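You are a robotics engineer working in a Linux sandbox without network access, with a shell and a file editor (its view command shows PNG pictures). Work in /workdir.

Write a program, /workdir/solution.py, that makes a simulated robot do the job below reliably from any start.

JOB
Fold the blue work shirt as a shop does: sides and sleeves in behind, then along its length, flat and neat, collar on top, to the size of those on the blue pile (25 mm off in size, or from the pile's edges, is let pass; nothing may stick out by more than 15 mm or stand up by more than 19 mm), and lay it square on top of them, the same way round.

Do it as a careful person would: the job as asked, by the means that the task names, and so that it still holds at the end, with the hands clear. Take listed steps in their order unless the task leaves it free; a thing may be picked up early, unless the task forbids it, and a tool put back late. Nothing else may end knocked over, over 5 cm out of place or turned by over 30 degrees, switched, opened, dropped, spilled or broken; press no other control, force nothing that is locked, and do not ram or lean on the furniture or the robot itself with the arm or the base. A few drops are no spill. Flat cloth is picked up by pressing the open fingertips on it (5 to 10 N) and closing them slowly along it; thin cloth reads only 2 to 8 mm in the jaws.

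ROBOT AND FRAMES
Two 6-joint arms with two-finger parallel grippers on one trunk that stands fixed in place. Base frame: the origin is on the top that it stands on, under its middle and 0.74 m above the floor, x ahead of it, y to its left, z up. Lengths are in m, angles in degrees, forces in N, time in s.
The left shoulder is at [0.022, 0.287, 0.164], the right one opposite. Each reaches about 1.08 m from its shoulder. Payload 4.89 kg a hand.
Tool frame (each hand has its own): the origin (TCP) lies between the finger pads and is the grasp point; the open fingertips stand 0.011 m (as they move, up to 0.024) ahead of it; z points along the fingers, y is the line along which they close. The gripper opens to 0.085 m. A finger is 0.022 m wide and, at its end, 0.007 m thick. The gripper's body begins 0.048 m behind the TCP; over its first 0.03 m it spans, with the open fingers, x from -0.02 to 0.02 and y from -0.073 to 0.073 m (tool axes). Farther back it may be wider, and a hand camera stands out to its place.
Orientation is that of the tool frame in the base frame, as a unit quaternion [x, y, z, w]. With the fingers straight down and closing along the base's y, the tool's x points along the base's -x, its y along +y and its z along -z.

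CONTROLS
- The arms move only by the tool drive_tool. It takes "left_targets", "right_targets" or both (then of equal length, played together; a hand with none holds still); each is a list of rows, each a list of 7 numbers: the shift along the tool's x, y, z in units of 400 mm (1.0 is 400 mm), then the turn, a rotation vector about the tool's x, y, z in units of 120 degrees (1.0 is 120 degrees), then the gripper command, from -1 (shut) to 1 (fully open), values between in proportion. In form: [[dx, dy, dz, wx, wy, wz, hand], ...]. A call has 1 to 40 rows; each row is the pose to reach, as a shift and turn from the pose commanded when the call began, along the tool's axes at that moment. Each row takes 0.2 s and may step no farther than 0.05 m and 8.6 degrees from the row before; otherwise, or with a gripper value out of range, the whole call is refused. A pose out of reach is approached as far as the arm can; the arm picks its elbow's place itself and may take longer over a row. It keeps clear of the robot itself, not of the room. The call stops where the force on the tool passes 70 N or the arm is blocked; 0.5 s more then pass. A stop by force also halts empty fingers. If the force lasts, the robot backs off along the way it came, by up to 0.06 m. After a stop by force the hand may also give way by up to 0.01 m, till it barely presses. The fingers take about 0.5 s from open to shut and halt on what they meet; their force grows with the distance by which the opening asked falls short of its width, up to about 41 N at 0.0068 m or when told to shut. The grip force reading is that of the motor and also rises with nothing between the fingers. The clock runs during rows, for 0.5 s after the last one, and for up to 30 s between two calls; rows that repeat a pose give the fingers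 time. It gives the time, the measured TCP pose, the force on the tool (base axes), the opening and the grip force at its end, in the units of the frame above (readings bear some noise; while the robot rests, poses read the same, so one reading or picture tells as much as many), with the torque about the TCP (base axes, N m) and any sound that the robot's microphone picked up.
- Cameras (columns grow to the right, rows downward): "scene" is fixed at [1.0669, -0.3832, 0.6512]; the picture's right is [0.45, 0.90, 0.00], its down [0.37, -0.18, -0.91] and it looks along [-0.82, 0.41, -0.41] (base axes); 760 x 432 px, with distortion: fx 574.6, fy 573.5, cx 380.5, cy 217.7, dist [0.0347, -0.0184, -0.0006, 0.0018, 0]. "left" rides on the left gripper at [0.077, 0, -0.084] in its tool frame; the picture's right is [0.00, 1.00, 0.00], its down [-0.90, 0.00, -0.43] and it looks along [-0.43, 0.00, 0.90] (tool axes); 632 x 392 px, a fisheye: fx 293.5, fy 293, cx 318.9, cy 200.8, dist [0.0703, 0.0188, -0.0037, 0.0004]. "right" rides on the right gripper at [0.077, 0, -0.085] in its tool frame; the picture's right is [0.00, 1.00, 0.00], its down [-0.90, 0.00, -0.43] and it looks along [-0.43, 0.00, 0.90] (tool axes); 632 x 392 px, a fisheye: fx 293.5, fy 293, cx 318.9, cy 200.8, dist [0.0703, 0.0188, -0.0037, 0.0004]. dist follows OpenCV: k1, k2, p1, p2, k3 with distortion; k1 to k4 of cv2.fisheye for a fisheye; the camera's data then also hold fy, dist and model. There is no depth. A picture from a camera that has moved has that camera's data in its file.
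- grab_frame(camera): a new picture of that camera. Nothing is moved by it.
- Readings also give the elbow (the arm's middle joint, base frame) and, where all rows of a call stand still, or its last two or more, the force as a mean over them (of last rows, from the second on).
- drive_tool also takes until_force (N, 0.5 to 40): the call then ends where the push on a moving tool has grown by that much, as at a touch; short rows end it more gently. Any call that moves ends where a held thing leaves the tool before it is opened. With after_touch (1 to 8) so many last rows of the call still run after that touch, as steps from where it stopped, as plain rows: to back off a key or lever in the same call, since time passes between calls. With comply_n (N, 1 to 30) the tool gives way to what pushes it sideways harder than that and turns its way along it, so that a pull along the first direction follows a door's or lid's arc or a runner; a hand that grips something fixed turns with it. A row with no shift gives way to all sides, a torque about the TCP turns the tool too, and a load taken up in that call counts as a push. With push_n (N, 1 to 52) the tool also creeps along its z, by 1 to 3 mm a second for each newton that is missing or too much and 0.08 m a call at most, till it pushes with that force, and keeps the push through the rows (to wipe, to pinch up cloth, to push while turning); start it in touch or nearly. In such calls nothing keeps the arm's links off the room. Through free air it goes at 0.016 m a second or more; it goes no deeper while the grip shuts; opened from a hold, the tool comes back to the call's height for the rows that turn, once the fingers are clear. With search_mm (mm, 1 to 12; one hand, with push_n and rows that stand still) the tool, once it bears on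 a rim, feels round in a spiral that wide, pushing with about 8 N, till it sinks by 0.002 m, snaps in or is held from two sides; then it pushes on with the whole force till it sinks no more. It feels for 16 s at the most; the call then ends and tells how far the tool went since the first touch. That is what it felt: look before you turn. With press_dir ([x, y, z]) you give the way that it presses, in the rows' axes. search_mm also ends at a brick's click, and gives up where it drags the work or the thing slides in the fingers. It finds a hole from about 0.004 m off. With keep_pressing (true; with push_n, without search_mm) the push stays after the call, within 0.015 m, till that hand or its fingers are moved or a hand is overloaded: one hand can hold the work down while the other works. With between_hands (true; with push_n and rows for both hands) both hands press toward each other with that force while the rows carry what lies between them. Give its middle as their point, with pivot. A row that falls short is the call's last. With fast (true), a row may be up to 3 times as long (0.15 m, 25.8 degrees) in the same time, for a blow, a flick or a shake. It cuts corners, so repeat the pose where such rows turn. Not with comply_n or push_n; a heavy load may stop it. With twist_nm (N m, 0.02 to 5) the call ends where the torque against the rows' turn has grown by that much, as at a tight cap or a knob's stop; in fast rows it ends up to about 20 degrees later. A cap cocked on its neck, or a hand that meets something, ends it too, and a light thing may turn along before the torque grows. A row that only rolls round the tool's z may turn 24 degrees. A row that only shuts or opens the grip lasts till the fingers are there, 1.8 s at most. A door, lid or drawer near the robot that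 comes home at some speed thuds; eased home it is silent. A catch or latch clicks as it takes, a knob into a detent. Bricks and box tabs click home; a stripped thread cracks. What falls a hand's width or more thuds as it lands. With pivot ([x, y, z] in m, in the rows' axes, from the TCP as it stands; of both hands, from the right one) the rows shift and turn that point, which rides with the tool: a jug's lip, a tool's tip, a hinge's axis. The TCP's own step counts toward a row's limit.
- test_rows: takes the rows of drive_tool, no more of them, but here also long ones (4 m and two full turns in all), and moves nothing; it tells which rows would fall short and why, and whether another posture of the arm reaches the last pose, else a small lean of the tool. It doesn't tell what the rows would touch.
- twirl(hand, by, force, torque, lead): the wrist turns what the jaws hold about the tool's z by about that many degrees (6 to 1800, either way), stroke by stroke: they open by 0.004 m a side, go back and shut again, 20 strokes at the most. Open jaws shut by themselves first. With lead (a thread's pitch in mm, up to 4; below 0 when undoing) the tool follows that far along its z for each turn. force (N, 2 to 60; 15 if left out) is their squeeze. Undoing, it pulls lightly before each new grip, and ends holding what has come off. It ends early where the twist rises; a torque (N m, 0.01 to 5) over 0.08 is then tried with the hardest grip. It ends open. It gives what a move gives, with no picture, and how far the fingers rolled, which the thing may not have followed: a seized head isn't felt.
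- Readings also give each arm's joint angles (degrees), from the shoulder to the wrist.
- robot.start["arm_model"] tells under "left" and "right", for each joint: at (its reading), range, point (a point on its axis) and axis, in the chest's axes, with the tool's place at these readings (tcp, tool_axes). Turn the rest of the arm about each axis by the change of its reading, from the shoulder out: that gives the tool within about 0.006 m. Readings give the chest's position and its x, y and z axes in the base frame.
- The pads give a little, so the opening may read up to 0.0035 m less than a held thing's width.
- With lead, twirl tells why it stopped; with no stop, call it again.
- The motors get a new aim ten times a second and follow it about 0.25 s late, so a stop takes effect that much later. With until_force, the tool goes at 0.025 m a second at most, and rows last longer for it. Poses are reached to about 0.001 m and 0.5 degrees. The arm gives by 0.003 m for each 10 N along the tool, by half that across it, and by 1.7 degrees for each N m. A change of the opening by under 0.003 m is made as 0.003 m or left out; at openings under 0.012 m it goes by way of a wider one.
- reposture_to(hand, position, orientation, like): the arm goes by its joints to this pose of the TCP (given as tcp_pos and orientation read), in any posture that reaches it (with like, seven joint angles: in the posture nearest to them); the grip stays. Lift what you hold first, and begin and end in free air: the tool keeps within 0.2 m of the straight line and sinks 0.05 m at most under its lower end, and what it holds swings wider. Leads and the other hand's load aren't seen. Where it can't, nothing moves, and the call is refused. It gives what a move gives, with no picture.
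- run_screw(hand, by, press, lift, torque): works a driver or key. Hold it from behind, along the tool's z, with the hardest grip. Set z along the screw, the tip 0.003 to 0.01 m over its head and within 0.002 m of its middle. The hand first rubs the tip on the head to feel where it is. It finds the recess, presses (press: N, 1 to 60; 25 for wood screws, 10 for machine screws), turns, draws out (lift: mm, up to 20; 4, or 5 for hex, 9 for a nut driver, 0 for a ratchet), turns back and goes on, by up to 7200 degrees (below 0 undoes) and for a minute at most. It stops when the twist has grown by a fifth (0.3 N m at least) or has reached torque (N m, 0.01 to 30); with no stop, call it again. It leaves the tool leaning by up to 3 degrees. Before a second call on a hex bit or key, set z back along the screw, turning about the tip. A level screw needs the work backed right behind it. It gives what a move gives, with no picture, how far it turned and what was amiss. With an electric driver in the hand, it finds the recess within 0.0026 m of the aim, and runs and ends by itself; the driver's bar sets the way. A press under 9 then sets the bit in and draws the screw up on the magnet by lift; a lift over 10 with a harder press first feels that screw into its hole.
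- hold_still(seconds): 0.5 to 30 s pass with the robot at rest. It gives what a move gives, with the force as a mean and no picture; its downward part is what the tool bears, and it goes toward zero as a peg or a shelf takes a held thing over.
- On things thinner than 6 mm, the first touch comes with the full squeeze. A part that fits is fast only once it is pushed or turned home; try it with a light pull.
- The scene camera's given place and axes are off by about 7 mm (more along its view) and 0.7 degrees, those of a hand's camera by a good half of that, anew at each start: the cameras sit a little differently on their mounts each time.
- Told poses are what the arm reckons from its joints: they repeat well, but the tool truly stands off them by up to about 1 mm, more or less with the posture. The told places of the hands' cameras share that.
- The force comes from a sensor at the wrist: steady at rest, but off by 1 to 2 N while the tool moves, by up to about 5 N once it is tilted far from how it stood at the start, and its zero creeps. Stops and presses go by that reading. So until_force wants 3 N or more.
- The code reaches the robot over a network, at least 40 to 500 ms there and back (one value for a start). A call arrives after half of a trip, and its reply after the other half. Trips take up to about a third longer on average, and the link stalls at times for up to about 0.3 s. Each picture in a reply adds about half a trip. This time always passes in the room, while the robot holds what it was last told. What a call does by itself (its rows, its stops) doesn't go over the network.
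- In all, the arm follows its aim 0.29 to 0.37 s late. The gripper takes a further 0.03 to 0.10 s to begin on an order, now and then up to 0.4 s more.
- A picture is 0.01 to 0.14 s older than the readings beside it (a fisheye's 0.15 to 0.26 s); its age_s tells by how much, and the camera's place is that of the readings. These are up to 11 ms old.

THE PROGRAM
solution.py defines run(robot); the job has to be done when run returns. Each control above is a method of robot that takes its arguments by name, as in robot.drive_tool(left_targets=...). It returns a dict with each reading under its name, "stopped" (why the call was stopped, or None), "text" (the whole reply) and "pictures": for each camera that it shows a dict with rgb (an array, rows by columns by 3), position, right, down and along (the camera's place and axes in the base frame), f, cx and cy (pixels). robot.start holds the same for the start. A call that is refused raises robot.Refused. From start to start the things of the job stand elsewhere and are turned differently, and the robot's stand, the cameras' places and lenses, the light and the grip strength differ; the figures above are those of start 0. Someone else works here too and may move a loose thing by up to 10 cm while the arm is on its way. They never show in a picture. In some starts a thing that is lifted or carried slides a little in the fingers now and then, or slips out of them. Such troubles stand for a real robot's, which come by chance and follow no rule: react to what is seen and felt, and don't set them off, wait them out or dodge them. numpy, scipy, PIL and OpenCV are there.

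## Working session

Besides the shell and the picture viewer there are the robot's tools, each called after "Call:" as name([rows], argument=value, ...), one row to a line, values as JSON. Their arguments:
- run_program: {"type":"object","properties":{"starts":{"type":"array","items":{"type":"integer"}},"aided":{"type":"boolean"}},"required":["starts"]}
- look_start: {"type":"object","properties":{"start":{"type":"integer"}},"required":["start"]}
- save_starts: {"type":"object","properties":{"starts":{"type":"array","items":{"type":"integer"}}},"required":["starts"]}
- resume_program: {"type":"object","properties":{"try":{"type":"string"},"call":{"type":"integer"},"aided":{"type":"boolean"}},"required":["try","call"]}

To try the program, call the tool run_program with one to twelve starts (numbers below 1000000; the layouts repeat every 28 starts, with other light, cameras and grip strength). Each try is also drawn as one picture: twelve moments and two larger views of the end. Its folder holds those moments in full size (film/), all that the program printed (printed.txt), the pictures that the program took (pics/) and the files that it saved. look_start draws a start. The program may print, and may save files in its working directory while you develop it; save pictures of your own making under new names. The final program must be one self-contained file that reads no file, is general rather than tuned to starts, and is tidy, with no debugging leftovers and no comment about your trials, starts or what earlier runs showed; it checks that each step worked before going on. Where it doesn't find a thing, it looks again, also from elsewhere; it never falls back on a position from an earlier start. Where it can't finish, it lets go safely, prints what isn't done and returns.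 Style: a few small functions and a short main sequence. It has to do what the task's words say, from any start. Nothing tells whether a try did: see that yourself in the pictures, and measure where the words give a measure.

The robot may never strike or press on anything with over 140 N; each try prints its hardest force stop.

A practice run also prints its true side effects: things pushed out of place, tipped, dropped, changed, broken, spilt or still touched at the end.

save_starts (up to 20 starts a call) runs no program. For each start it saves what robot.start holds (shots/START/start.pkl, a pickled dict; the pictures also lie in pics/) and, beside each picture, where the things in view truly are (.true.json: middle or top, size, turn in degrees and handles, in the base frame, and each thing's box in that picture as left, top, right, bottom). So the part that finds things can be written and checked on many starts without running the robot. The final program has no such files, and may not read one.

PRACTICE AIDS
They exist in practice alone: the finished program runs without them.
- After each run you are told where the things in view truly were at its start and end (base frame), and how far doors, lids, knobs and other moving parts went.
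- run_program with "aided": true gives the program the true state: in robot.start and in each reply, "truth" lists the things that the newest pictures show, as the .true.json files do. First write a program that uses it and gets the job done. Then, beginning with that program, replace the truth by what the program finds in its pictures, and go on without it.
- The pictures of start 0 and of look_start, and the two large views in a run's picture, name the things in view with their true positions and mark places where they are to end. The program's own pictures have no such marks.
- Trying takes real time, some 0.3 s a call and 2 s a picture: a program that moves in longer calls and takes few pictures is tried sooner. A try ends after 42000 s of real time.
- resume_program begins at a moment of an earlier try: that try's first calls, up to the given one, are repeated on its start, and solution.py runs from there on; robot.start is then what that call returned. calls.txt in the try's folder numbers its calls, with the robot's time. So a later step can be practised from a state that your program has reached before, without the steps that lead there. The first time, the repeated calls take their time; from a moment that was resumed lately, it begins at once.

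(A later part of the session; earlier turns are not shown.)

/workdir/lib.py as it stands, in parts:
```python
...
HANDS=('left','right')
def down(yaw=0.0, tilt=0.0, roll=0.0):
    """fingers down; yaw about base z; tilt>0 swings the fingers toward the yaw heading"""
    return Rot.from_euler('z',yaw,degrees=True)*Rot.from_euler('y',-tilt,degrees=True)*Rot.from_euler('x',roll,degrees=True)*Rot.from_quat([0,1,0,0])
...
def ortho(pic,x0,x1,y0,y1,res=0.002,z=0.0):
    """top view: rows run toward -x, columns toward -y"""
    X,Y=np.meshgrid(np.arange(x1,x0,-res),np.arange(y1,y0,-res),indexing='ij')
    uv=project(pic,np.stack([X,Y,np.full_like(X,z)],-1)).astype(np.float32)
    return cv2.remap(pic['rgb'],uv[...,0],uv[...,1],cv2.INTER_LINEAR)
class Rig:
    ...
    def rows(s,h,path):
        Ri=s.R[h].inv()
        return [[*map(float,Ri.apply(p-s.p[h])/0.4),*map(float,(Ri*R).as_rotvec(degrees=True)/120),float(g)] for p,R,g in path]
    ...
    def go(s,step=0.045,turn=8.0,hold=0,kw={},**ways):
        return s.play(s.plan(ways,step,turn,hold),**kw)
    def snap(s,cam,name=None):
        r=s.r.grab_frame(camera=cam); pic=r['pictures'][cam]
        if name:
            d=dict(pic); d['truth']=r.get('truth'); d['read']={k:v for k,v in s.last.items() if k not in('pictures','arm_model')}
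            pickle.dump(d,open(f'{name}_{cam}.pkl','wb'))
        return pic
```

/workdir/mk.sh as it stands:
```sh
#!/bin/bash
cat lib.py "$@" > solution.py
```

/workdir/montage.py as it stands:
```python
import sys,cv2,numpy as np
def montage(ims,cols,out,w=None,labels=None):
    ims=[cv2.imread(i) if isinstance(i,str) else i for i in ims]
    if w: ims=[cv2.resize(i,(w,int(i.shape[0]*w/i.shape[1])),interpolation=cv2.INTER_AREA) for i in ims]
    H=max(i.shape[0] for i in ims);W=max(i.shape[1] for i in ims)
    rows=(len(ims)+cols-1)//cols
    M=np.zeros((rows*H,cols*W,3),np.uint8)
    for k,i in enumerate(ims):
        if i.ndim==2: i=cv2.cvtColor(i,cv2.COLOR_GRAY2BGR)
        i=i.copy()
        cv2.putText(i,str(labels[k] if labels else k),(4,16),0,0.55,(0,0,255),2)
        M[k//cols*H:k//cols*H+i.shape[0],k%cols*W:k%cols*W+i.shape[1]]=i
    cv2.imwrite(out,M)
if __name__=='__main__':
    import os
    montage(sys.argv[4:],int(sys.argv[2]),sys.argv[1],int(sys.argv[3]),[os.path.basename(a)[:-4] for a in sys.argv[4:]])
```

View /workdir/runs/004_start0/film.png

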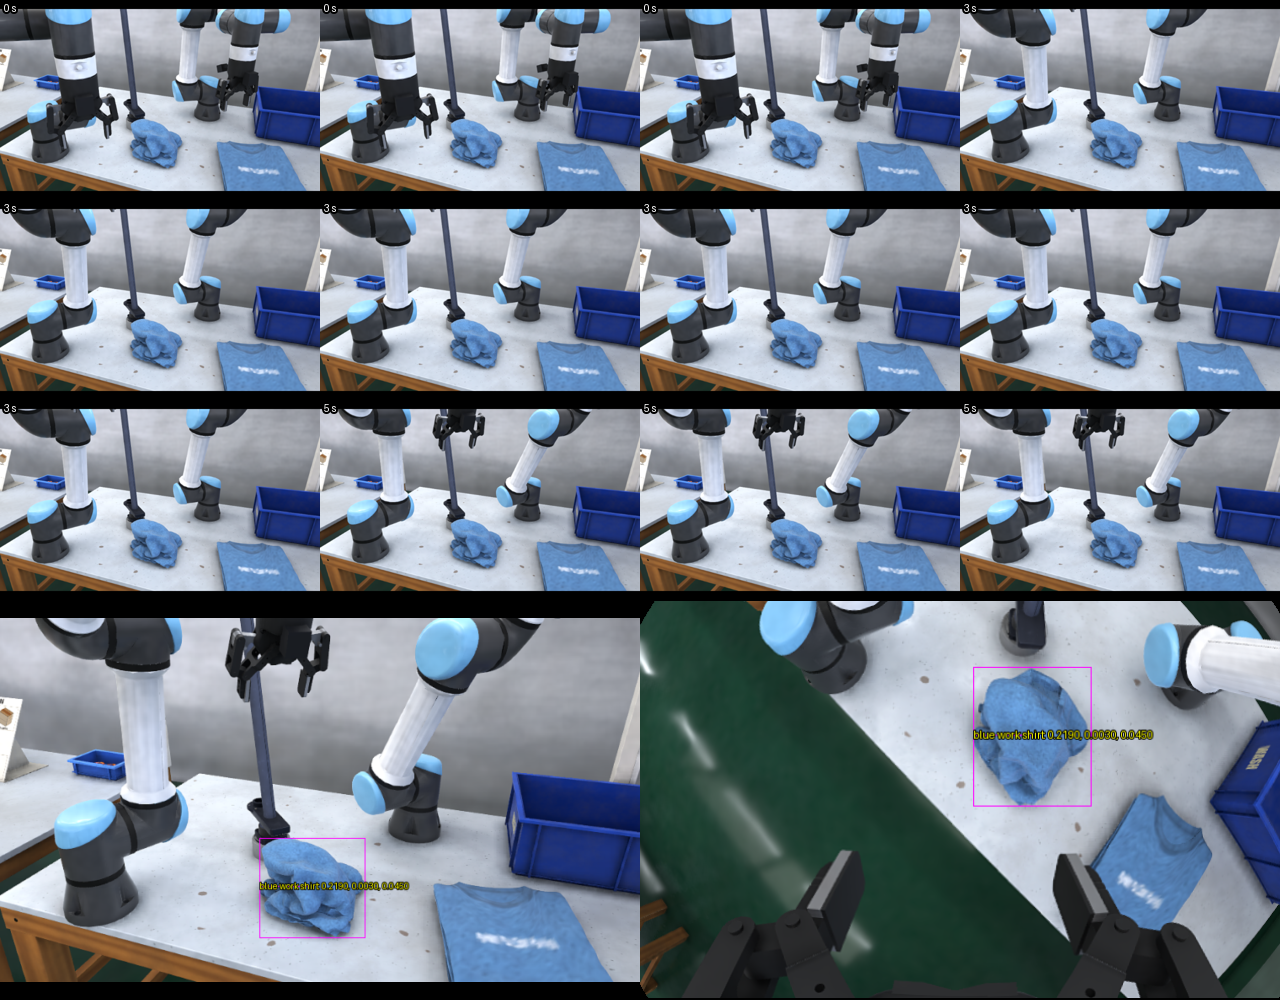

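```bash
cd /workdir; cat > e1.py <<'E'
def run(robot):
    g=Rig(robot); t=time.time()
    g.go(left=[((0.45,0.30,0.60),down(0,-15))],right=[((0.45,-0.18,0.60),down(0,-15))])
    g.snap('left','a');g.snap('right','a');g.snap('scene','a')
E
./mk.sh e1.py
```

```text
(no output)
```

Call:
run_program(starts=[0,1,2,3,4,5,6,7,8,9,10,11], aided=true)

```text
start 0: the program ran to its end; ended at 3 s after 4 calls; force stops 0; side effects: none; picture: runs/005_start0/film.png
truly, at the start (base frame, m): blue work shirt middle [0.219, 0.003, 0.045], its own corners (two of the hem, then the upper outer ends) [[0.213, -0.007, 0.055], [0.303, -0.017, 0.001], [0.234, -0.018, 0.001], [0.263, 0.121, 0.001]], the middle of its top edge [0.237, 0.037, 0.004], 13% lying open; folded blue work shirt middle [0.539, 0.302, 0.029], turned 58.0 degrees; folded blue work shirt middle [0.537, 0.307, 0.009], turned 55.0 degrees
truly, at the end (base frame, m): blue work shirt middle [0.219, 0.003, 0.045], its own corners (two of the hem, then the upper outer ends) [[0.213, -0.007, 0.055], [0.303, -0.017, 0.001], [0.234, -0.018, 0.001], [0.263, 0.121, 0.001]], the middle of its top edge [0.237, 0.037, 0.004], 13% lying open

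start 1: the program ran to its end; ended at 3 s after 4 calls; force stops 0; side effects: none; picture: runs/005_start1/film.png
truly, at the start (base frame, m): blue work shirt middle [0.283, -0.019, 0.045], its own corners (two of the hem, then the upper outer ends) [[0.275, -0.028, 0.055], [0.361, -0.056, 0.002], [0.294, -0.044, 0.001], [0.35, 0.087, 0.001]], the middle of its top edge [0.307, 0.011, 0.004], 13% lying open; folded blue work shirt middle [0.622, 0.302, 0.029], turned 55.0 degrees; folded blue work shirt middle [0.618, 0.305, 0.009], turned 53.0 degrees
truly, at the end (base frame, m): blue work shirt middle [0.283, -0.019, 0.045], its own corners (two of the hem, then the upper outer ends) [[0.275, -0.028, 0.055], [0.361, -0.056, 0.002], [0.294, -0.044, 0.001], [0.35, 0.087, 0.001]], the middle of its top edge [0.307, 0.011, 0.004], 13% lying open

start 2: the program ran to its end; ended at 3 s after 4 calls; force stops 0; side effects: none; picture: runs/005_start2/film.png
truly, at the start (base frame, m): blue work shirt middle [0.339, -0.027, 0.045], its own corners (two of the hem, then the upper outer ends) [[0.329, -0.034, 0.055], [0.408, -0.079, 0.002], [0.345, -0.053, 0.001], [0.427, 0.063, 0.001]], the middle of its top edge [0.369, -0.003, 0.004], 13% lying open; folded blue work shirt middle [0.718, 0.412, 0.029], turned 41.0 degrees; folded blue work shirt middle [0.724, 0.425, 0.009], turned 39.0 degrees
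truly, at the end (base frame, m): blue work shirt middle [0.339, -0.027, 0.045], its own corners (two of the hem, then the upper outer ends) [[0.329, -0.034, 0.055], [0.408, -0.079, 0.002], [0.345, -0.053, 0.001], [0.427, 0.063, 0.001]], the middle of its top edge [0.369, -0.003, 0.004], 13% lying open

start 3: the program ran to its end; ended at 3 s after 4 calls; force stops 0; side effects: none; picture: runs/005_start3/film.png
truly, at the start (base frame, m): blue work shirt middle [0.331, -0.038, 0.045], its own corners (two of the hem, then the upper outer ends) [[0.327, -0.049, 0.055], [0.417, -0.049, 0.002], [0.349, -0.058, 0.001], [0.363, 0.084, 0.001]], the middle of its top edge [0.345, -0.002, 0.004], 13% lying open; folded blue work shirt middle [0.59, 0.256, 0.029], turned 48.0 degrees; folded blue work shirt middle [0.59, 0.263, 0.009], turned 45.0 degrees
truly, at the end (base frame, m): blue work shirt middle [0.331, -0.038, 0.045], its own corners (two of the hem, then the upper outer ends) [[0.327, -0.049, 0.055], [0.417, -0.049, 0.002], [0.349, -0.058, 0.001], [0.363, 0.084, 0.001]], the middle of its top edge [0.345, -0.002, 0.004], 13% lying open

start 4: the program ran to its end; ended at 3 s after 4 calls; force stops 0; side effects: none; picture: runs/005_start4/film.png
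truly, at the start (base frame, m): blue work shirt middle [0.319, 0.046, 0.045], its own corners (two of the hem, then the upper outer ends) [[0.311, 0.037, 0.055], [0.395, 0.005, 0.002], [0.329, 0.021, 0.001], [0.391, 0.149, 0.001]], the middle of its top edge [0.345, 0.075, 0.004], 13% lying open; folded blue work shirt middle [0.625, 0.355, 0.029], turned 44.0 degrees; folded blue work shirt middle [0.628, 0.366, 0.009], turned 42.0 degrees
truly, at the end (base frame, m): blue work shirt middle [0.319, 0.046, 0.045], its own corners (two of the hem, then the upper outer ends) [[0.311, 0.037, 0.055], [0.395, 0.005, 0.002], [0.329, 0.021, 0.001], [0.391, 0.149, 0.001]], the middle of its top edge [0.345, 0.075, 0.004], 13% lying open

start 5: the program ran to its end; ended at 3 s after 4 calls; force stops 0; side effects: none; picture: runs/005_start5/film.png
truly, at the start (base frame, m): blue work shirt middle [0.217, 0.201, 0.045], its own corners (two of the hem, then the upper outer ends) [[0.213, 0.189, 0.055], [0.303, 0.193, 0.002], [0.236, 0.181, 0.001], [0.243, 0.324, 0.001]], the middle of its top edge [0.23, 0.237, 0.004], 13% lying open; folded blue work shirt middle [0.259, 0.667, 0.029], turned 89.0 degrees; folded blue work shirt middle [0.254, 0.677, 0.009], turned 87.0 degrees
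truly, at the end (base frame, m): blue work shirt middle [0.217, 0.201, 0.045], its own corners (two of the hem, then the upper outer ends) [[0.213, 0.189, 0.055], [0.303, 0.193, 0.002], [0.236, 0.181, 0.001], [0.243, 0.324, 0.001]], the middle of its top edge [0.23, 0.237, 0.004], 13% lying open

start 6: the program ran to its end; ended at 4 s after 4 calls; force stops 0; side effects: none; picture: runs/005_start6/film.png
truly, at the start (base frame, m): blue work shirt middle [0.365, 0.058, 0.045], its own corners (two of the hem, then the upper outer ends) [[0.362, 0.046, 0.055], [0.452, 0.054, 0.001], [0.385, 0.039, 0.001], [0.385, 0.182, 0.001]], the middle of its top edge [0.376, 0.095, 0.004], 13% lying open; folded blue work shirt middle [0.667, 0.428, 0.029], turned 47.0 degrees; folded blue work shirt middle [0.667, 0.437, 0.009], turned 44.0 degrees
truly, at the end (base frame, m): blue work shirt middle [0.365, 0.058, 0.045], its own corners (two of the hem, then the upper outer ends) [[0.362, 0.046, 0.055], [0.452, 0.054, 0.001], [0.385, 0.039, 0.001], [0.385, 0.182, 0.001]], the middle of its top edge [0.376, 0.095, 0.004], 13% lying open

start 7: the program ran to its end; ended at 3 s after 4 calls; force stops 0; side effects: none; picture: runs/005_start7/film.png
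truly, at the start (base frame, m): blue work shirt middle [0.273, 0.007, 0.045], its own corners (two of the hem, then the upper outer ends) [[0.265, -0.002, 0.055], [0.351, -0.029, 0.002], [0.284, -0.017, 0.001], [0.34, 0.114, 0.001]], the middle of its top edge [0.297, 0.038, 0.004], 13% lying open; folded blue work shirt middle [0.631, 0.393, 0.029], turned 50.0 degrees; folded blue work shirt middle [0.63, 0.399, 0.009], turned 47.0 degrees
truly, at the end (base frame, m): blue work shirt middle [0.273, 0.007, 0.045], its own corners (two of the hem, then the upper outer ends) [[0.265, -0.002, 0.055], [0.351, -0.029, 0.002], [0.284, -0.017, 0.001], [0.34, 0.114, 0.001]], the middle of its top edge [0.297, 0.038, 0.004], 13% lying open

start 8: the program ran to its end; ended at 3 s after 4 calls; force stops 0; side effects: none; picture: runs/005_start8/film.png
truly, at the start (base frame, m): blue work shirt middle [0.306, -0.031, 0.045], its own corners (two of the hem, then the upper outer ends) [[0.299, -0.041, 0.055], [0.389, -0.057, 0.002], [0.32, -0.054, 0.001], [0.359, 0.083, 0.001]], the middle of its top edge [0.327, 0.002, 0.004], 13% lying open; folded blue work shirt middle [0.674, 0.339, 0.029], turned 44.0 degrees; folded blue work shirt middle [0.677, 0.35, 0.009], turned 41.0 degrees
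truly, at the end (base frame, m): blue work shirt middle [0.306, -0.031, 0.045], its own corners (two of the hem, then the upper outer ends) [[0.299, -0.041, 0.055], [0.389, -0.057, 0.002], [0.32, -0.054, 0.001], [0.359, 0.083, 0.001]], the middle of its top edge [0.327, 0.002, 0.004], 13% lying open

start 9: the program ran to its end; ended at 3 s after 4 calls; force stops 0; side effects: none; picture: runs/005_start9/film.png
truly, at the start (base frame, m): blue work shirt middle [0.43, 0.051, 0.045], its own corners (two of the hem, then the upper outer ends) [[0.426, 0.04, 0.055], [0.516, 0.045, 0.002], [0.449, 0.032, 0.001], [0.454, 0.174, 0.001]], the middle of its top edge [0.442, 0.088, 0.004], 13% lying open; folded blue work shirt middle [0.713, 0.389, 0.029], turned 39.0 degrees; folded blue work shirt middle [0.719, 0.401, 0.009], turned 36.0 degrees
truly, at the end (base frame, m): blue work shirt middle [0.43, 0.051, 0.045], its own corners (two of the hem, then the upper outer ends) [[0.426, 0.04, 0.055], [0.516, 0.045, 0.002], [0.449, 0.032, 0.001], [0.454, 0.174, 0.001]], the middle of its top edge [0.442, 0.088, 0.004], 13% lying open

start 10: the program ran to its end; ended at 3 s after 4 calls; force stops 0; side effects: none; picture: runs/005_start10/film.png
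truly, at the start (base frame, m): blue work shirt middle [0.251, -0.076, 0.045], its own corners (two of the hem, then the upper outer ends) [[0.241, -0.083, 0.055], [0.317, -0.132, 0.002], [0.255, -0.102, 0.001], [0.343, 0.009, 0.001]], the middle of its top edge [0.282, -0.054, 0.004], 13% lying open; folded blue work shirt middle [0.505, 0.28, 0.029], turned 39.0 degrees; folded blue work shirt middle [0.512, 0.292, 0.009], turned 36.0 degrees
truly, at the end (base frame, m): blue work shirt middle [0.251, -0.076, 0.045], its own corners (two of the hem, then the upper outer ends) [[0.241, -0.083, 0.055], [0.317, -0.132, 0.002], [0.255, -0.102, 0.001], [0.343, 0.009, 0.001]], the middle of its top edge [0.282, -0.054, 0.004], 13% lying open

start 11: the program ran to its end; ended at 4 s after 4 calls; force stops 0; side effects: none; picture: runs/005_start11/film.png
truly, at the start (base frame, m): blue work shirt middle [0.354, -0.043, 0.045], its own corners (two of the hem, then the upper outer ends) [[0.345, -0.051, 0.055], [0.426, -0.092, 0.002], [0.361, -0.069, 0.001], [0.436, 0.052, 0.001]], the middle of its top edge [0.383, -0.018, 0.004], 13% lying open; folded blue work shirt middle [0.726, 0.349, 0.029], turned 53.0 degrees; folded blue work shirt middle [0.722, 0.352, 0.009], turned 50.0 degrees
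truly, at the end (base frame, m): blue work shirt middle [0.354, -0.043, 0.045], its own corners (two of the hem, then the upper outer ends) [[0.345, -0.051, 0.055], [0.426, -0.092, 0.002], [0.361, -0.069, 0.001], [0.436, 0.052, 0.001]], the middle of its top edge [0.383, -0.018, 0.004], 13% lying open
```

```bash
cd /workdir; cat > o1.py <<'E'
from lib import *
from montage import *
import json
ims=[]
for i in range(12):
    ps=[pickle.load(open(f'runs/005_start{i}/a_{c}.pkl','rb')) for c in ('left','right')]
    x0,x1,y0,y1,res=-0.5,1.1,-0.7,1.1,0.003
    o=[ortho(p,x0,x1,y0,y1,res) for p in ps]
    X,Y=np.meshgrid(np.arange(x1,x0,-res),np.arange(y1,y0,-res),indexing='ij')
    m=((Y>0.05)&(o[0].sum(2)>0))|(o[1].sum(2)==0)
    im=np.where(m[...,None],o[0],o[1])[...,::-1].copy()
    f=lambda x,y:(int((y1-y)/res),int((x1-x)/res))
    for x in np.arange(-0.4,1.1,0.2): cv2.line(im,f(x,y0),f(x,y1),(0,255,255) if abs(x)<1e-6 else (90,140,140),1)
    for y in np.arange(-0.6,1.1,0.2): cv2.line(im,f(x0,y),f(x1,y),(0,255,255) if abs(y)<1e-6 else (90,140,140),1)
    for y in(-.42,.42): cv2.circle(im,f(.06,y),int(.075/res),(0,0,255),1)
    ims.append(im)
montage(ims,4,'v/a.png',480)
E
python3 o1.py
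```

```text
(no output)
```

View /workdir/v/a.png

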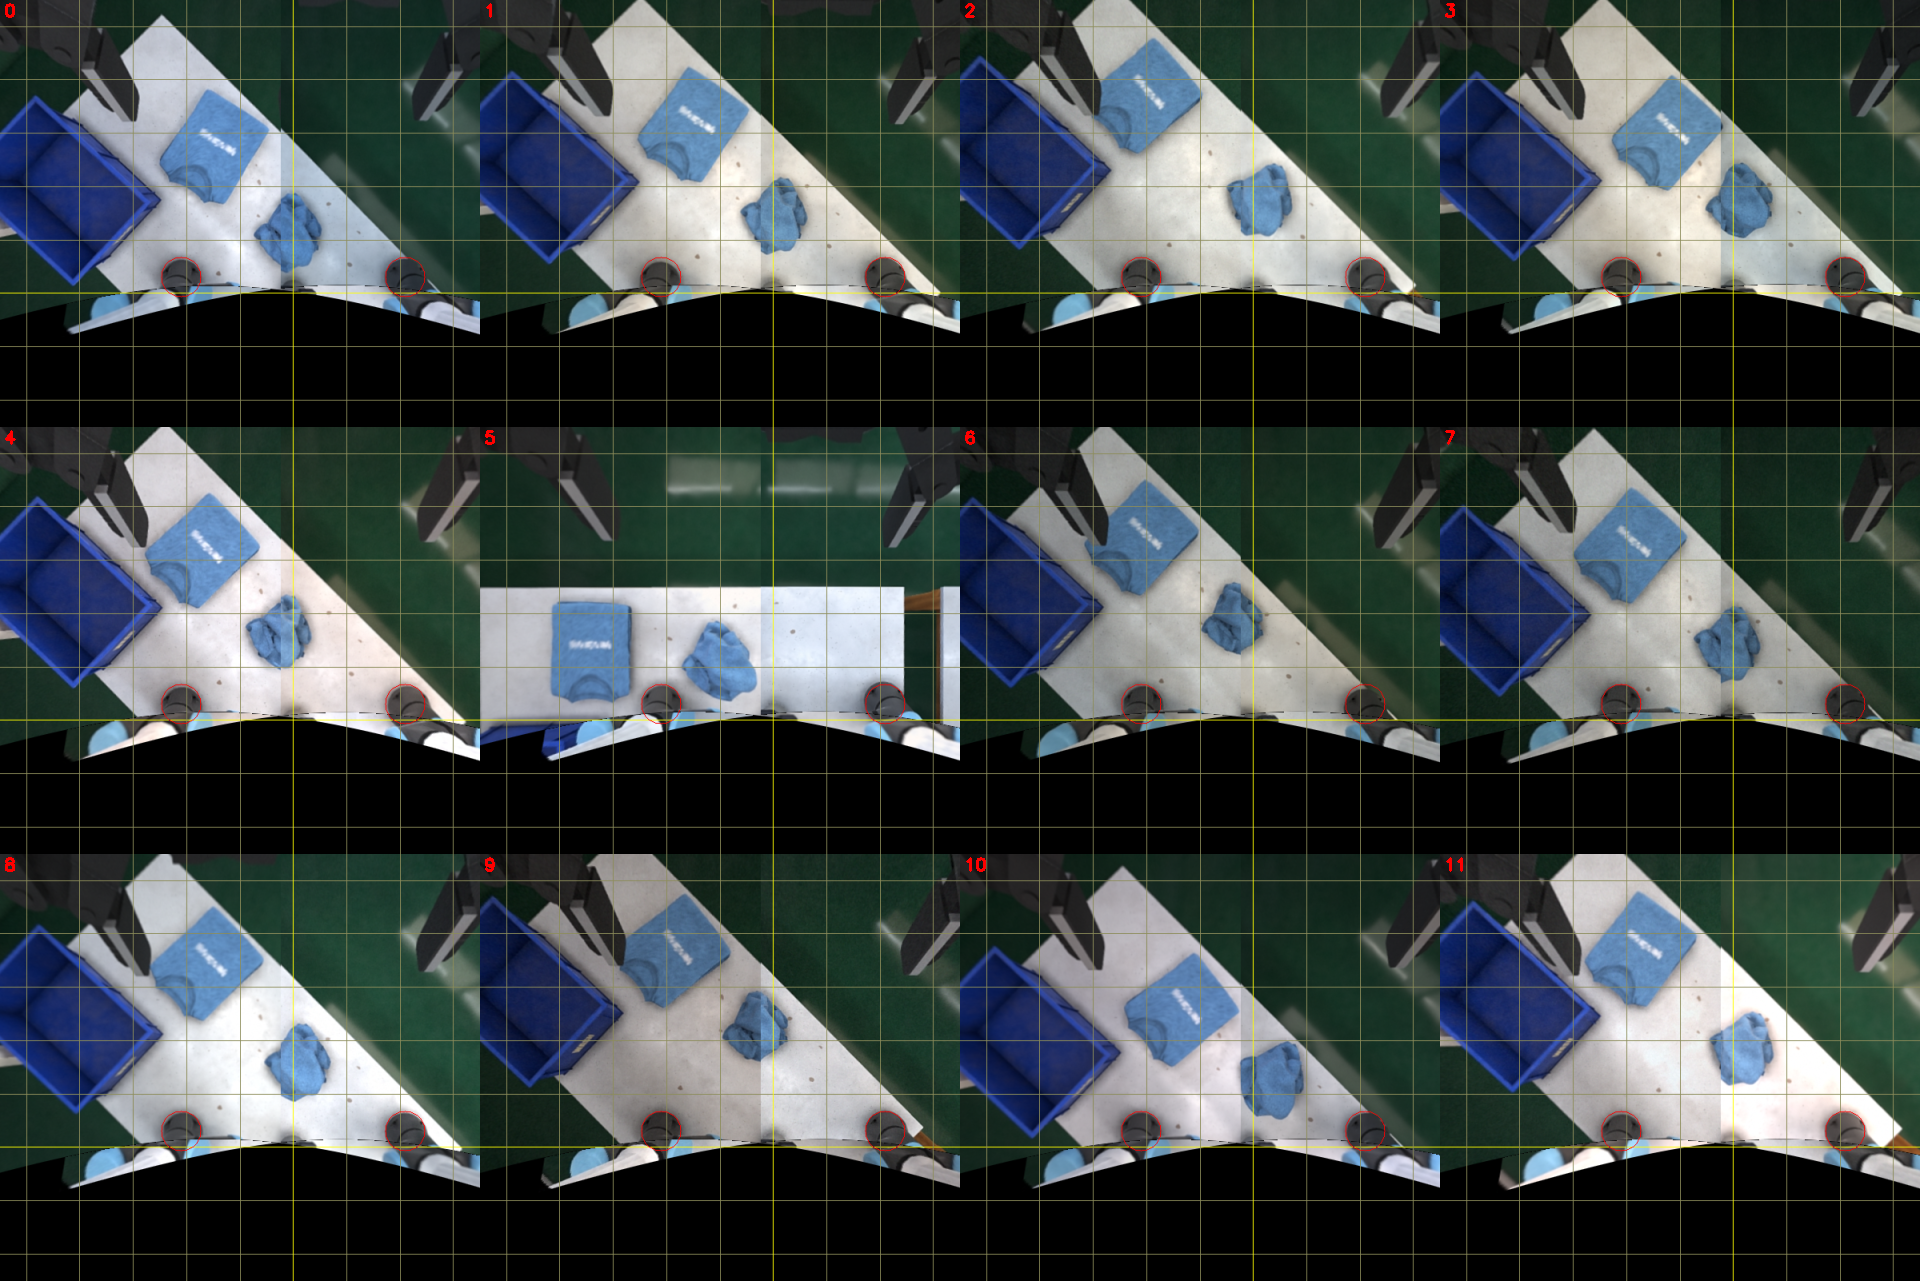

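```bash
cd /workdir; cat >> lib.py <<'E'
def shirt(g):
    for t in g.last.get('truth') or []:
        if t['name']=='blue work shirt': return t
def say(g,tag):
    L=g.last
    print(tag,'t',L['time_s'],'wall %.0f'%(time.time()-T0),*[f"| {h[0]} {L[h+'_tcp_pos']} w{L[h+'_gripper_width']} F{L[h+'_wrist_force']}" for h in HANDS],L['stopped'] or '')
T0=time.time()
E
cat > e2.py <<'E'
def run(robot):
    g=Rig(robot)
    c=np.array(shirt(g)['centre'])
    g.go(left=[((0.5,0.45,0.35),down(0,0))],right=[((c[0],c[1],0.25),down(0,0))]); say(g,'over')
    g.snap('right','a')
    g.go(right=[((c[0],c[1],0.05),)],step=0.02); say(g,'down')
    g.snap('right','b')
    g.go(right=[(None,None,0),(None,None,-0.5),(None,None,-1)],hold=3); say(g,'shut')
    g.go(right=[((c[0]+0.05,c[1],0.3),)],step=0.03); say(g,'lift')
    g.snap('scene','c')
    g.go(right=[((0.45,c[1],0.75),down(0,60))],step=0.03,hold=5); say(g,'lift')
    print(g.last['text'])
    g.snap('scene','d')
    g.go(left=[((0.45,0.5,0.35),down(-90,70))],step=0.04); say(g,'look')
    print(g.last['text'])
    print(g.snap('left','d')['position'])
    print(g.last['truth'])
E
./mk.sh e2.py
```

```text
(no output)
```

Call:
run_program(starts=[1], aided=true)

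```text
start 1: the program ran to its end; ended at 22 s after 11 calls; force stops 0; side effects: work shirt is still touched; picture: runs/006_start1/film.png
truly, at the start (base frame, m): blue work shirt middle [0.283, -0.019, 0.045], its own corners (two of the hem, then the upper outer ends) [[0.275, -0.028, 0.055], [0.361, -0.056, 0.002], [0.294, -0.044, 0.001], [0.35, 0.087, 0.001]], the middle of its top edge [0.307, 0.011, 0.004], 13% lying open; folded blue work shirt middle [0.622, 0.302, 0.029], turned 55.0 degrees; folded blue work shirt middle [0.618, 0.305, 0.009], turned 53.0 degrees
truly, at the end (base frame, m): blue work shirt middle [0.481, -0.013, 0.662], its own corners (two of the hem, then the upper outer ends) [[0.459, -0.02, 0.724], [0.56, -0.009, 0.488], [0.465, 0.004, 0.435], [0.546, 0.027, 0.602]], the middle of its top edge [0.523, 0.015, 0.679], 8% lying open; wash crate middle [0.467, 0.764, 0.08], turned 47.0 degrees; folded blue work shirt middle [0.622, 0.302, 0.029], turned 55.0 degrees; folded blue work shirt middle [0.618, 0.305, 0.009], turned 53.0 degrees
0.0]
left_wrist_force: [-0.8, -0.2, 0.1]
left_mean force: [-0.65, -0.03, -0.03]
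left_torque: [0.02, -0.11, 0.0]
left_gripper_width: 0.0851
left_grip_force: 0.1
left_joint angles: [-21.6, -9.8, 0.0, 98.5, 88.7, 90.0, -21.6]
left_elbow: [-0.005, 0.387, 0.583]
right_tcp_pos: [0.4502, -0.019, 0.7498]
right_orientation: [0.0, 0.866, -0.001, 0.5]
right_wrist_force: [0.3, -0.9, -0.2]
right_mean force: [0.44, -1.13, 0.16]
right_torque: [0.02, 0.29, 0.15]
right_gripper_width: 0.0199
right_grip_force: 35.3
right_joint angles: [48.1, 2.8, 0.0, 55.4, 107.3, 130.2, 29.1]
right_elbow: [0.069, -0.3999, 0.5891]
right joints allow a turn about the tool's z of: [140.0, -200.0]
chest position: [-0.0002, 0.0001, 0.1641]
chest axes: [[1.0, 0.0, 0.0], [0.0, 1.0, 0.0], [0.0, 0.0, 1.0]]
look t 22.1 wall 378 | l [0.4498, 0.5001, 0.35] w0.0851 F[0.5, 3.0, 2.3] | r [0.4503, -0.019, 0.7498] w0.0199 F[0.4, -0.8, -0.1] 
time_s: 22.1
left_tcp_pos: [0.4498, 0.5001, 0.35]
left_orientation: [0.578, 0.58, -0.406, 0.406]
left_wrist_force: [0.5, 3.0, 2.3]
left_torque: [0.11, 0.09, -0.1]
left_gripper_width: 0.0851
left_grip_force: 0.1
left_joint angles: [-54.0, 6.7, 0.0, 92.4, 33.3, 56.3, -166.0]
left_elbow: [0.0948, 0.4559, 0.586]
right_tcp_pos: [0.4503, -0.019, 0.7498]
right_orientation: [0.0, 0.866, -0.001, 0.5]
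right_wrist_force: [0.4, -0.8, -0.1]
right_torque: [0.01, 0.31, 0.13]
right_gripper_width: 0.0199
right_grip_force: 35.7
right_joint angles: [48.1, 2.8, 0.0, 55.4, 107.3, 130.2, 29.1]
right_elbow: [0.069, -0.3999, 0.5891]
left joints allow a turn about the tool's z of: [10.0, -340.0]
chest position: [-0.0002, 0.0001, 0.1641]
chest axes: [[1.0, 0.0, 0.0], [0.0, 1.0, 0.0], [0.0, 0.0, 1.0]]
[0.449  0.6054 0.3046]
[{'name': 'blue work shirt', 'centre': [0.481, -0.013, 0.662], 'corners': [[0.448, 0.069, 0.633], [0.406, -0.074, 0.709], [0.552, -0.082, 0.509], [0.551, 0.069, 0.714]], 'top_z': 0.796, 'own_corners': [[0.459, -0.02, 0.724], [0.56, -0.009, 0.488], [0.465, 0.004, 0.435], [0.546, 0.026, 0.602]], 'lies_open': 0.08, 'neck': [0.523, 0.015, 0.679]}, {'name': 'wash crate', 'centre': [0.467, 0.764, 0.08], 'size': [0.46, 0.33, 0.16], 'yaw': 47.0, 'tilt': 0, 'foot_top_z': [0.0, 0.16]}, {'name': 'folded blue work shirt', 'centre': [0.622, 0.302, 0.029], 'size': [0.286, 0.372, 0.02], 'yaw': 55.0, 'tilt': 0, 'foot_top_z': [0.02, 0.039]}, {'name': 'folded blue work shirt', 'centre': [0.618, 0.305, 0.009], 'size': [0.286, 0.372, 0.02], 'yaw': 53.0, 'tilt': 0, 'foot_top_z': [-0.004, 0.022]}]
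```

```bash
cd /workdir; head -5 runs/006_start1/printed.txt; cat > pv.sh <<'E'
#!/bin/bash
# pv.sh run cols width [glob]
python3 montage.py v/a.png $2 $3 $(ls runs/$1/pics/*.png | grep -v '/000_' | grep -E "${4:-.}")
E
chmod +x pv.sh; ./pv.sh 006_start1 3 640
```

```text
over t 3.1 wall 2 | l [0.4994, 0.4499, 0.3497] w0.0851 F[-0.6, -0.3, -0.5] | r [0.2828, -0.0188, 0.2497] w0.0851 F[0.6, -0.5, 0.3] 
down t 6.1 wall 23 | l [0.4995, 0.4498, 0.3497] w0.0851 F[-1.0, -0.1, 0.4] | r [0.2835, -0.019, 0.0505] w0.0851 F[0.7, -0.6, 4.6] 
shut t 10.3 wall 127 | l [0.4995, 0.4498, 0.3497] w0.0851 F[-0.5, 0.1, -0.3] | r [0.2845, -0.0185, 0.0525] w0.0213 F[0.7, -0.9, 7.0] 
lift t 12.9 wall 185 | l [0.4996, 0.4497, 0.3497] w0.0851 F[-0.6, 0.2, 0.0] | r [0.3332, -0.0193, 0.3005] w0.0203 F[0.4, -0.2, -1.6] 
lift t 18.2 wall 291 | l [0.4996, 0.4497, 0.3497] w0.0851 F[-0.8, -0.2, 0.1] | r [0.4502, -0.019, 0.7498] w0.0199 F[0.3, -0.9, -0.2] 
```

View /workdir/v/a.png

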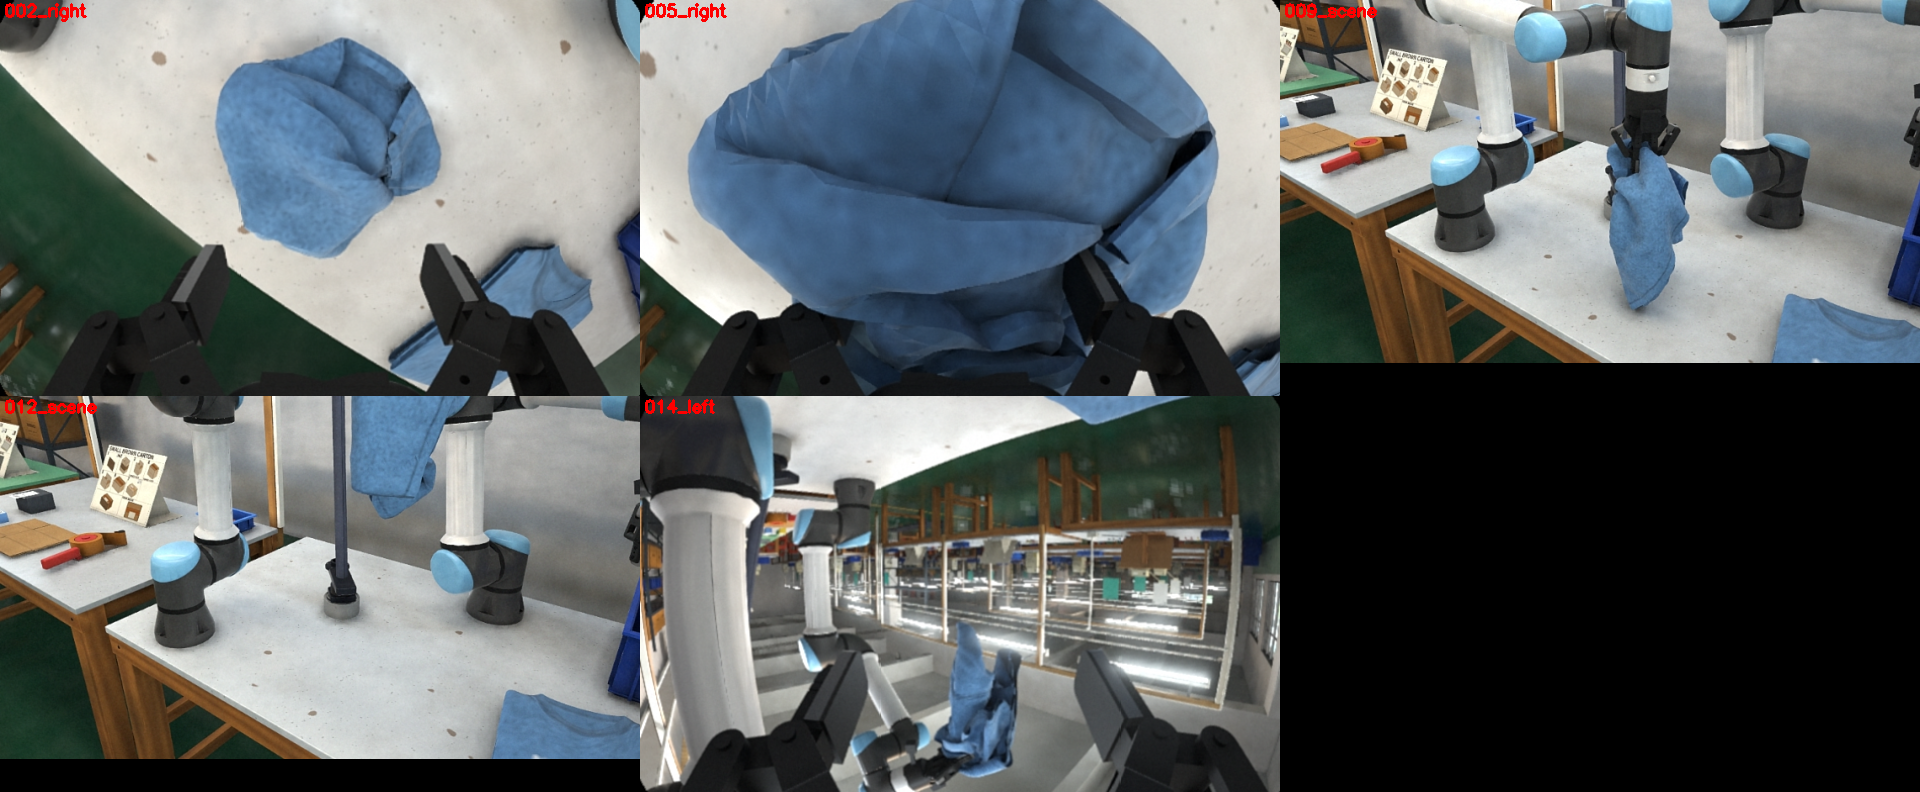

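```bash
cd /workdir; for i in 0 1 2 3 4 5 6 7 8 9 10 11; do stat -c '%y %n' runs/005_start$i/a_left.pkl runs/005_start$i/film.png | cut -c12-23,36- | tr '\n' ' '; echo; done; stat -c '%y %n' runs/006_start1/* | cut -c12-23,36-; cat runs/006_start1/calls.txt; ls runs/006_start1/film
python3 -c "
import json,numpy as np
for i in range(28):
    T={}
    for c in ['scene','left','right']:
        for t in json.load(open(f'shots/{i}/pics/000_{c}.true.json'))['things']:
            T[(t['name'],t['centre'][2])]=t
    uv=lambda p:np.round([(p[0]+p[1])*.7071,(p[1]-p[0])*.7071],2)
    p=T[('folded blue work shirt',0.029)];s=T[('blue work shirt',0.045)]
    print(i,'pile',uv(p['centre']),p['yaw'],'heap',uv(s['centre']),[ (uv(t['centre']),t['yaw']) for k,t in T.items() if 'crate' in k[0]])
"
```

```text
00:18:16.880 runs/005_start0/a_left.pkl 00:00:00.000 runs/005_start0/film.png 
00:18:35.291 runs/005_start1/a_left.pkl 00:00:00.000 runs/005_start1/film.png 
00:18:16.933 runs/005_start2/a_left.pkl 00:00:00.000 runs/005_start2/film.png 
00:18:32.857 runs/005_start3/a_left.pkl 00:00:00.000 runs/005_start3/film.png 
00:18:34.926 runs/005_start4/a_left.pkl 00:00:00.000 runs/005_start4/film.png 
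00:18:17.534 runs/005_start5/a_left.pkl 00:00:00.000 runs/005_start5/film.png 
00:18:35.365 runs/005_start6/a_left.pkl 00:00:00.000 runs/005_start6/film.png 
00:18:16.471 runs/005_start7/a_left.pkl 00:00:00.000 runs/005_start7/film.png 
00:18:32.063 runs/005_start8/a_left.pkl 00:00:00.000 runs/005_start8/film.png 
00:18:35.497 runs/005_start9/a_left.pkl 00:00:00.000 runs/005_start9/film.png 
00:18:16.966 runs/005_start10/a_left.pkl 00:00:00.000 runs/005_start10/film.png 
00:18:16.567 runs/005_start11/a_left.pkl 00:00:00.000 runs/005_start11/film.png 
00:20:10.239 runs/006_start1/a_right.pkl
00:20:36.033 runs/006_start1/b_right.pkl
00:23:16.636 runs/006_start1/c_scene.pkl
00:00:00.000 runs/006_start1/calls.txt
00:26:29.995 runs/006_start1/d_left.pkl
00:25:03.603 runs/006_start1/d_scene.pkl
00:27:39.625 runs/006_start1/film
00:00:00.000 runs/006_start1/film.png
00:26:29.984 runs/006_start1/pics
00:26:29.997 runs/006_start1/printed.txt
00:20:06.073 runs/006_start1/solution.py
1 3.1 s drive_tool
2 3.3 s grab_frame
3 6.1 s drive_tool
4 6.4 s grab_frame
5 10.3 s drive_tool
6 12.9 s drive_tool
7 13.1 s grab_frame
8 18.2 s drive_tool
9 18.4 s grab_frame
10 22.1 s drive_tool
11 22.2 s grab_frame
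00_0s.png
01_6s.png
02_6s.png
03_13s.png
04_13s.png
05_13s.png
06_13s.png
07_18s.png
08_18s.png
09_18s.png
10_18s.png
11_22s.png
0 pile [ 0.59 -0.17] 58.0 heap [ 0.16 -0.15] []
1 pile [ 0.65 -0.23] 55.0 heap [ 0.19 -0.21] []
2 pile [ 0.8  -0.22] 41.0 heap [ 0.22 -0.26] []
3 pile [ 0.6  -0.24] 48.0 heap [ 0.21 -0.26] []
4 pile [ 0.69 -0.19] 44.0 heap [ 0.26 -0.19] []
5 pile [0.65 0.29] 89.0 heap [ 0.3  -0.01] []
6 pile [ 0.77 -0.17] 47.0 heap [ 0.3  -0.22] []
7 pile [ 0.72 -0.17] 50.0 heap [ 0.2  -0.19] []
8 pile [ 0.72 -0.24] 44.0 heap [ 0.19 -0.24] []
9 pile [ 0.78 -0.23] 39.0 heap [ 0.34 -0.27] []
10 pile [ 0.56 -0.16] 39.0 heap [ 0.12 -0.23] []
11 pile [ 0.76 -0.27] 53.0 heap [ 0.22 -0.28] []
12 pile [0.67 0.26] 91.0 heap [ 0.3 -0.1] []
13 pile [ 0.73 -0.19] 52.0 heap [ 0.27 -0.24] []
14 pile [ 0.69 -0.17] 43.0 heap [ 0.13 -0.25] []
15 pile [ 0.79 -0.29] 45.0 heap [ 0.22 -0.32] []
16 pile [ 0.74 -0.28] 37.0 heap [ 0.26 -0.31] []
17 pile [ 0.74 -0.25] 45.0 heap [ 0.19 -0.27] []
18 pile [ 0.64 -0.16] 47.0 heap [ 0.12 -0.22] []
19 pile [ 0.68 -0.28] 39.0 heap [ 0.18 -0.29] []
20 pile [ 0.62 -0.27] 46.0 heap [ 0.22 -0.29] []
21 pile [ 0.59 -0.21] 50.0 heap [ 0.26 -0.19] []
22 pile [ 0.46 -0.17] 43.0 heap [ 0.1  -0.19] []
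23 pile [ 0.72 -0.2 ] 53.0 heap [ 0.16 -0.23] []
24 pile [ 0.74 -0.24] 50.0 heap [ 0.22 -0.26] []
25 pile [ 0.7  -0.27] 38.0 heap [ 0.14 -0.26] []
26 pile [ 0.6  -0.22] 55.0 heap [ 0.28 -0.29] []
27 pile [ 0.67 -0.19] 49.0 heap [ 0.18 -0.21] []
```

```bash
cd /workdir; cat > kin.py <<'E'
import numpy as np
from scipy.spatial.transform import Rotation as Rot
LIM=np.array([[-170,170],[-95,112],[2,164],[-66,273],[-170,170],[-175,175]])
def ik(hand,p,R,flip=False):
    """joint angles (6) and link points; None when out of reach"""
    m=np.array([1,-1,1.]) if hand=='left' else np.ones(3)
    M=R.as_matrix(); z=M[:,2]*m; x=M[:,0]*m
    B=np.array([0.06,-0.42,0.164]); W=np.asarray(p)*m-0.242*z-B
    d=np.hypot(W[0],W[1])
    if d<0.135: return None
    q1=np.arctan2(W[1],W[0])-np.arcsin(0.134/d)
    f=np.array([np.cos(q1),np.sin(q1),0]); l=np.array([-f[1],f[0],0]); up=np.array([0,0,1.])
    k=np.cross(z,l); n=np.linalg.norm(k); k=k/n*(-1 if flip else 1)
    q5=np.arctan2(n*(-1 if flip else 1),z@l)
    W1=W-0.1*k; r,h=W1@f,W1[2]
    c=(r*r+h*h-0.425**2-0.392**2)/(2*0.425*0.392)
    if abs(c)>1: return None
    q3=np.arccos(c); q2=np.arctan2(r,h)-np.arctan2(0.392*np.sin(q3),0.425+0.392*c)
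    q4=q2+q3+np.pi/2-np.arctan2(k@f,k[2]); q4=(q4+np.radians(76))%(2*np.pi)-np.radians(76)
    q6=np.arctan2(np.cross(-k,x)@z,-k@x)
    E=0.425*(np.sin(q2)*f+np.cos(q2)*up)
    pts=np.array([0.138*l,E+0.138*l,E+0.007*l,W1-0.127*l,W1,W,W+0.1*z,W+0.2*z,W+0.242*z,W+0.158*z+0.077*x])+B
    return np.degrees([q1,q2,q3,q4,q5,q6]),pts*m
def check(hand,path):
    out=[];prev=None
    for i,(p,R,*_) in enumerate(path):
        s=ik(hand,p,R)
        if s is None: out.append((i,'reach'));continue
        q=s[0]
        if ((q<LIM[:,0]+3)|(q>LIM[:,1]-3)).any() or q[4]<12: out.append((i,'limit',np.round(q)))
        if prev is not None and np.abs(q-prev).max()>30: out.append((i,'jump',np.round(q-prev)))
        prev=q
    return out
if __name__=='__main__':
    from lib import down
    Q=Rot.from_quat
    print(ik('right',[0.4502,-0.019,0.7498],Q([0,0.866,0,0.5]))[0],'48.1, 2.8, 55.4, 107.3, 130.2, 29.1')
    print(ik('left',[0.4498,0.5,0.35],Q([0.578,0.58,-0.406,0.406]))[0],'-54.0, 6.7, 92.4, 33.3, 56.3, -166.0')
    print(ik('left',[0.5429,0.1414,0.3293],Q([0,1,0,0]))[0],'16.1, 6.7, 85.5, 92.2, 90.0, 16.1')
    for h,s in(('right',-1),('left',1)):
      for xy in [(0.4,0),(0.35,0.15*s),(0.45,0.1*s),(0.6,-0.15)]:
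        yaw=np.degrees(np.arctan2(xy[1]-0.42*s,xy[0]-.06))
        print(h,xy,[(t,round(max([z for z in np.arange(0,1.4,0.01) if ik(h,(*xy,z),down(yaw,t)) is not None]+[0]),2)) for t in(0,45,70,90,110,130)])
E
python3 kin.py
cat > e3.py <<'E'
def run(robot):
    g=Rig(robot)
    g.go(left=[((0.33,0.26,0.1),down(0,0))],right=[((0.5,-0.35,0.35),)])
    for gr in (1,0.6,0.2,-0.2,-0.6,-1):
        g.go(left=[((0.33,0.26,0.036),None,gr)],hold=3)
        g.go(left=[((0.33,0.26,0.0),)],step=0.002,kw=dict(until_force=4))
        r=robot.hold_still(seconds=0.5)
        print(gr,r['left_gripper_width'],r['left_tcp_pos'][2],r['left_wrist_force'][2],r['time_s'])
    g.go(left=[((0.33,0.26,0.1),None,0)])
    g.snap('left','a')
    # reach near the base
    for h,s in(('right',-1),('left',1)):
        for tilt in (0,-30):
          for ang in(45,):
            a=np.radians(ang)*-s; d=np.array([np.cos(a),np.sin(a),0]);B=np.array([0.06,0.42*s,0.03])
            path=[(B+d*r+[0,0,z],down(-s*ang+90*s,0,s*tilt*0)*Rot.identity() if tilt==0 else down(-s*ang,tilt),0) for r,z in[(0.45,0.3),(0.4,0.15),(0.35,0.02),(0.3,0),(0.27,0),(0.24,0),(0.21,0),(0.18,0),(0.15,0)]]
            if h=='right': print(h,tilt,robot.test_rows(**{h+'_targets':g.rows(h,path)})['text'])
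        g.go(left=[((0.5,0.4,0.3),)])
    # push the pile
    P=[t for t in robot.start['truth'] if t['name'].startswith('folded')][0]; c=np.array(P['centre'])
    g.go(left=[((c[0],c[1],0.15),down(0),-1),((c[0],c[1],0.08),)])
    g.go(left=[((c[0],c[1],0.03),)],step=0.002,kw=dict(until_force=4))
    for k in range(3):
        r=robot.hold_still(seconds=0.5);print('pile',r['left_tcp_pos'][2],r['left_wrist_force'][2]); g.go(left=[(g.p['left']-[0,0,0.002],)])
    e=np.array([.707,.707,0]); q=c-0.2*e; q[2]=0.03
    g.go(left=[((c[0],c[1],0.15),down(45)),(q+[0,0,0.1],),(q,)])
    for k in range(5):
        g.go(left=[(g.p['left']+0.02*e,)],step=0.01,kw=dict(until_force=15)); say(g,'push')
    g.go(left=[(g.p['left']-0.03*e,),((0.5,0.25,0.35),down(0),1)])
    g.snap('left','b')
E
./mk.sh e3.py
```

```text
[ 48.01305787   2.75181922  55.4460964  107.40358202 130.0700568
  29.05376463] 48.1, 2.8, 55.4, 107.3, 130.2, 29.1
[ -53.96600103    6.72972352   92.42595674   33.32489929   56.33265171
 -165.93028618] -54.0, 6.7, 92.4, 33.3, 56.3, -166.0
[16.07436108  6.68034245 85.48550263 92.16584507 90.         16.07436108] 16.1, 6.7, 85.5, 92.2, 90.0, 16.1
right (0.4, 0) [(0, np.float64(0.62)), (45, np.float64(0.83)), (70, np.float64(0.95)), (90, np.float64(1.03)), (110, np.float64(1.09)), (130, np.float64(1.1))]
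right (0.35, -0.15) [(0, np.float64(0.69)), (45, np.float64(0.86)), (70, np.float64(0.98)), (90, np.float64(1.07)), (110, np.float64(1.13)), (130, np.float64(1.16))]
right (0.45, -0.1) [(0, np.float64(0.64)), (45, np.float64(0.84)), (70, np.float64(0.96)), (90, np.float64(1.04)), (110, np.float64(1.1)), (130, np.float64(1.12))]
right (0.6, -0.15) [(0, np.float64(0.57)), (45, np.float64(0.8)), (70, np.float64(0.92)), (90, np.float64(1.0)), (110, np.float64(1.05)), (130, np.float64(1.06))]
left (0.4, 0) [(0, np.float64(0.62)), (45, np.float64(0.83)), (70, np.float64(0.95)), (90, np.float64(1.03)), (110, np.float64(1.09)), (130, np.float64(1.1))]
left (0.35, 0.15) [(0, np.float64(0.69)), (45, np.float64(0.86)), (70, np.float64(0.98)), (90, np.float64(1.07)), (110, np.float64(1.13)), (130, np.float64(1.16))]
left (0.45, 0.1) [(0, np.float64(0.64)), (45, np.float64(0.84)), (70, np.float64(0.96)), (90, np.float64(1.04)), (110, np.float64(1.1)), (130, np.float64(1.12))]
left (0.6, -0.15) [(0, np.float64(0.38)), (45, np.float64(0.68)), (70, np.float64(0.81)), (90, np.float64(0.88)), (110, np.float64(0.91)), (130, np.float64(0.89))]
```

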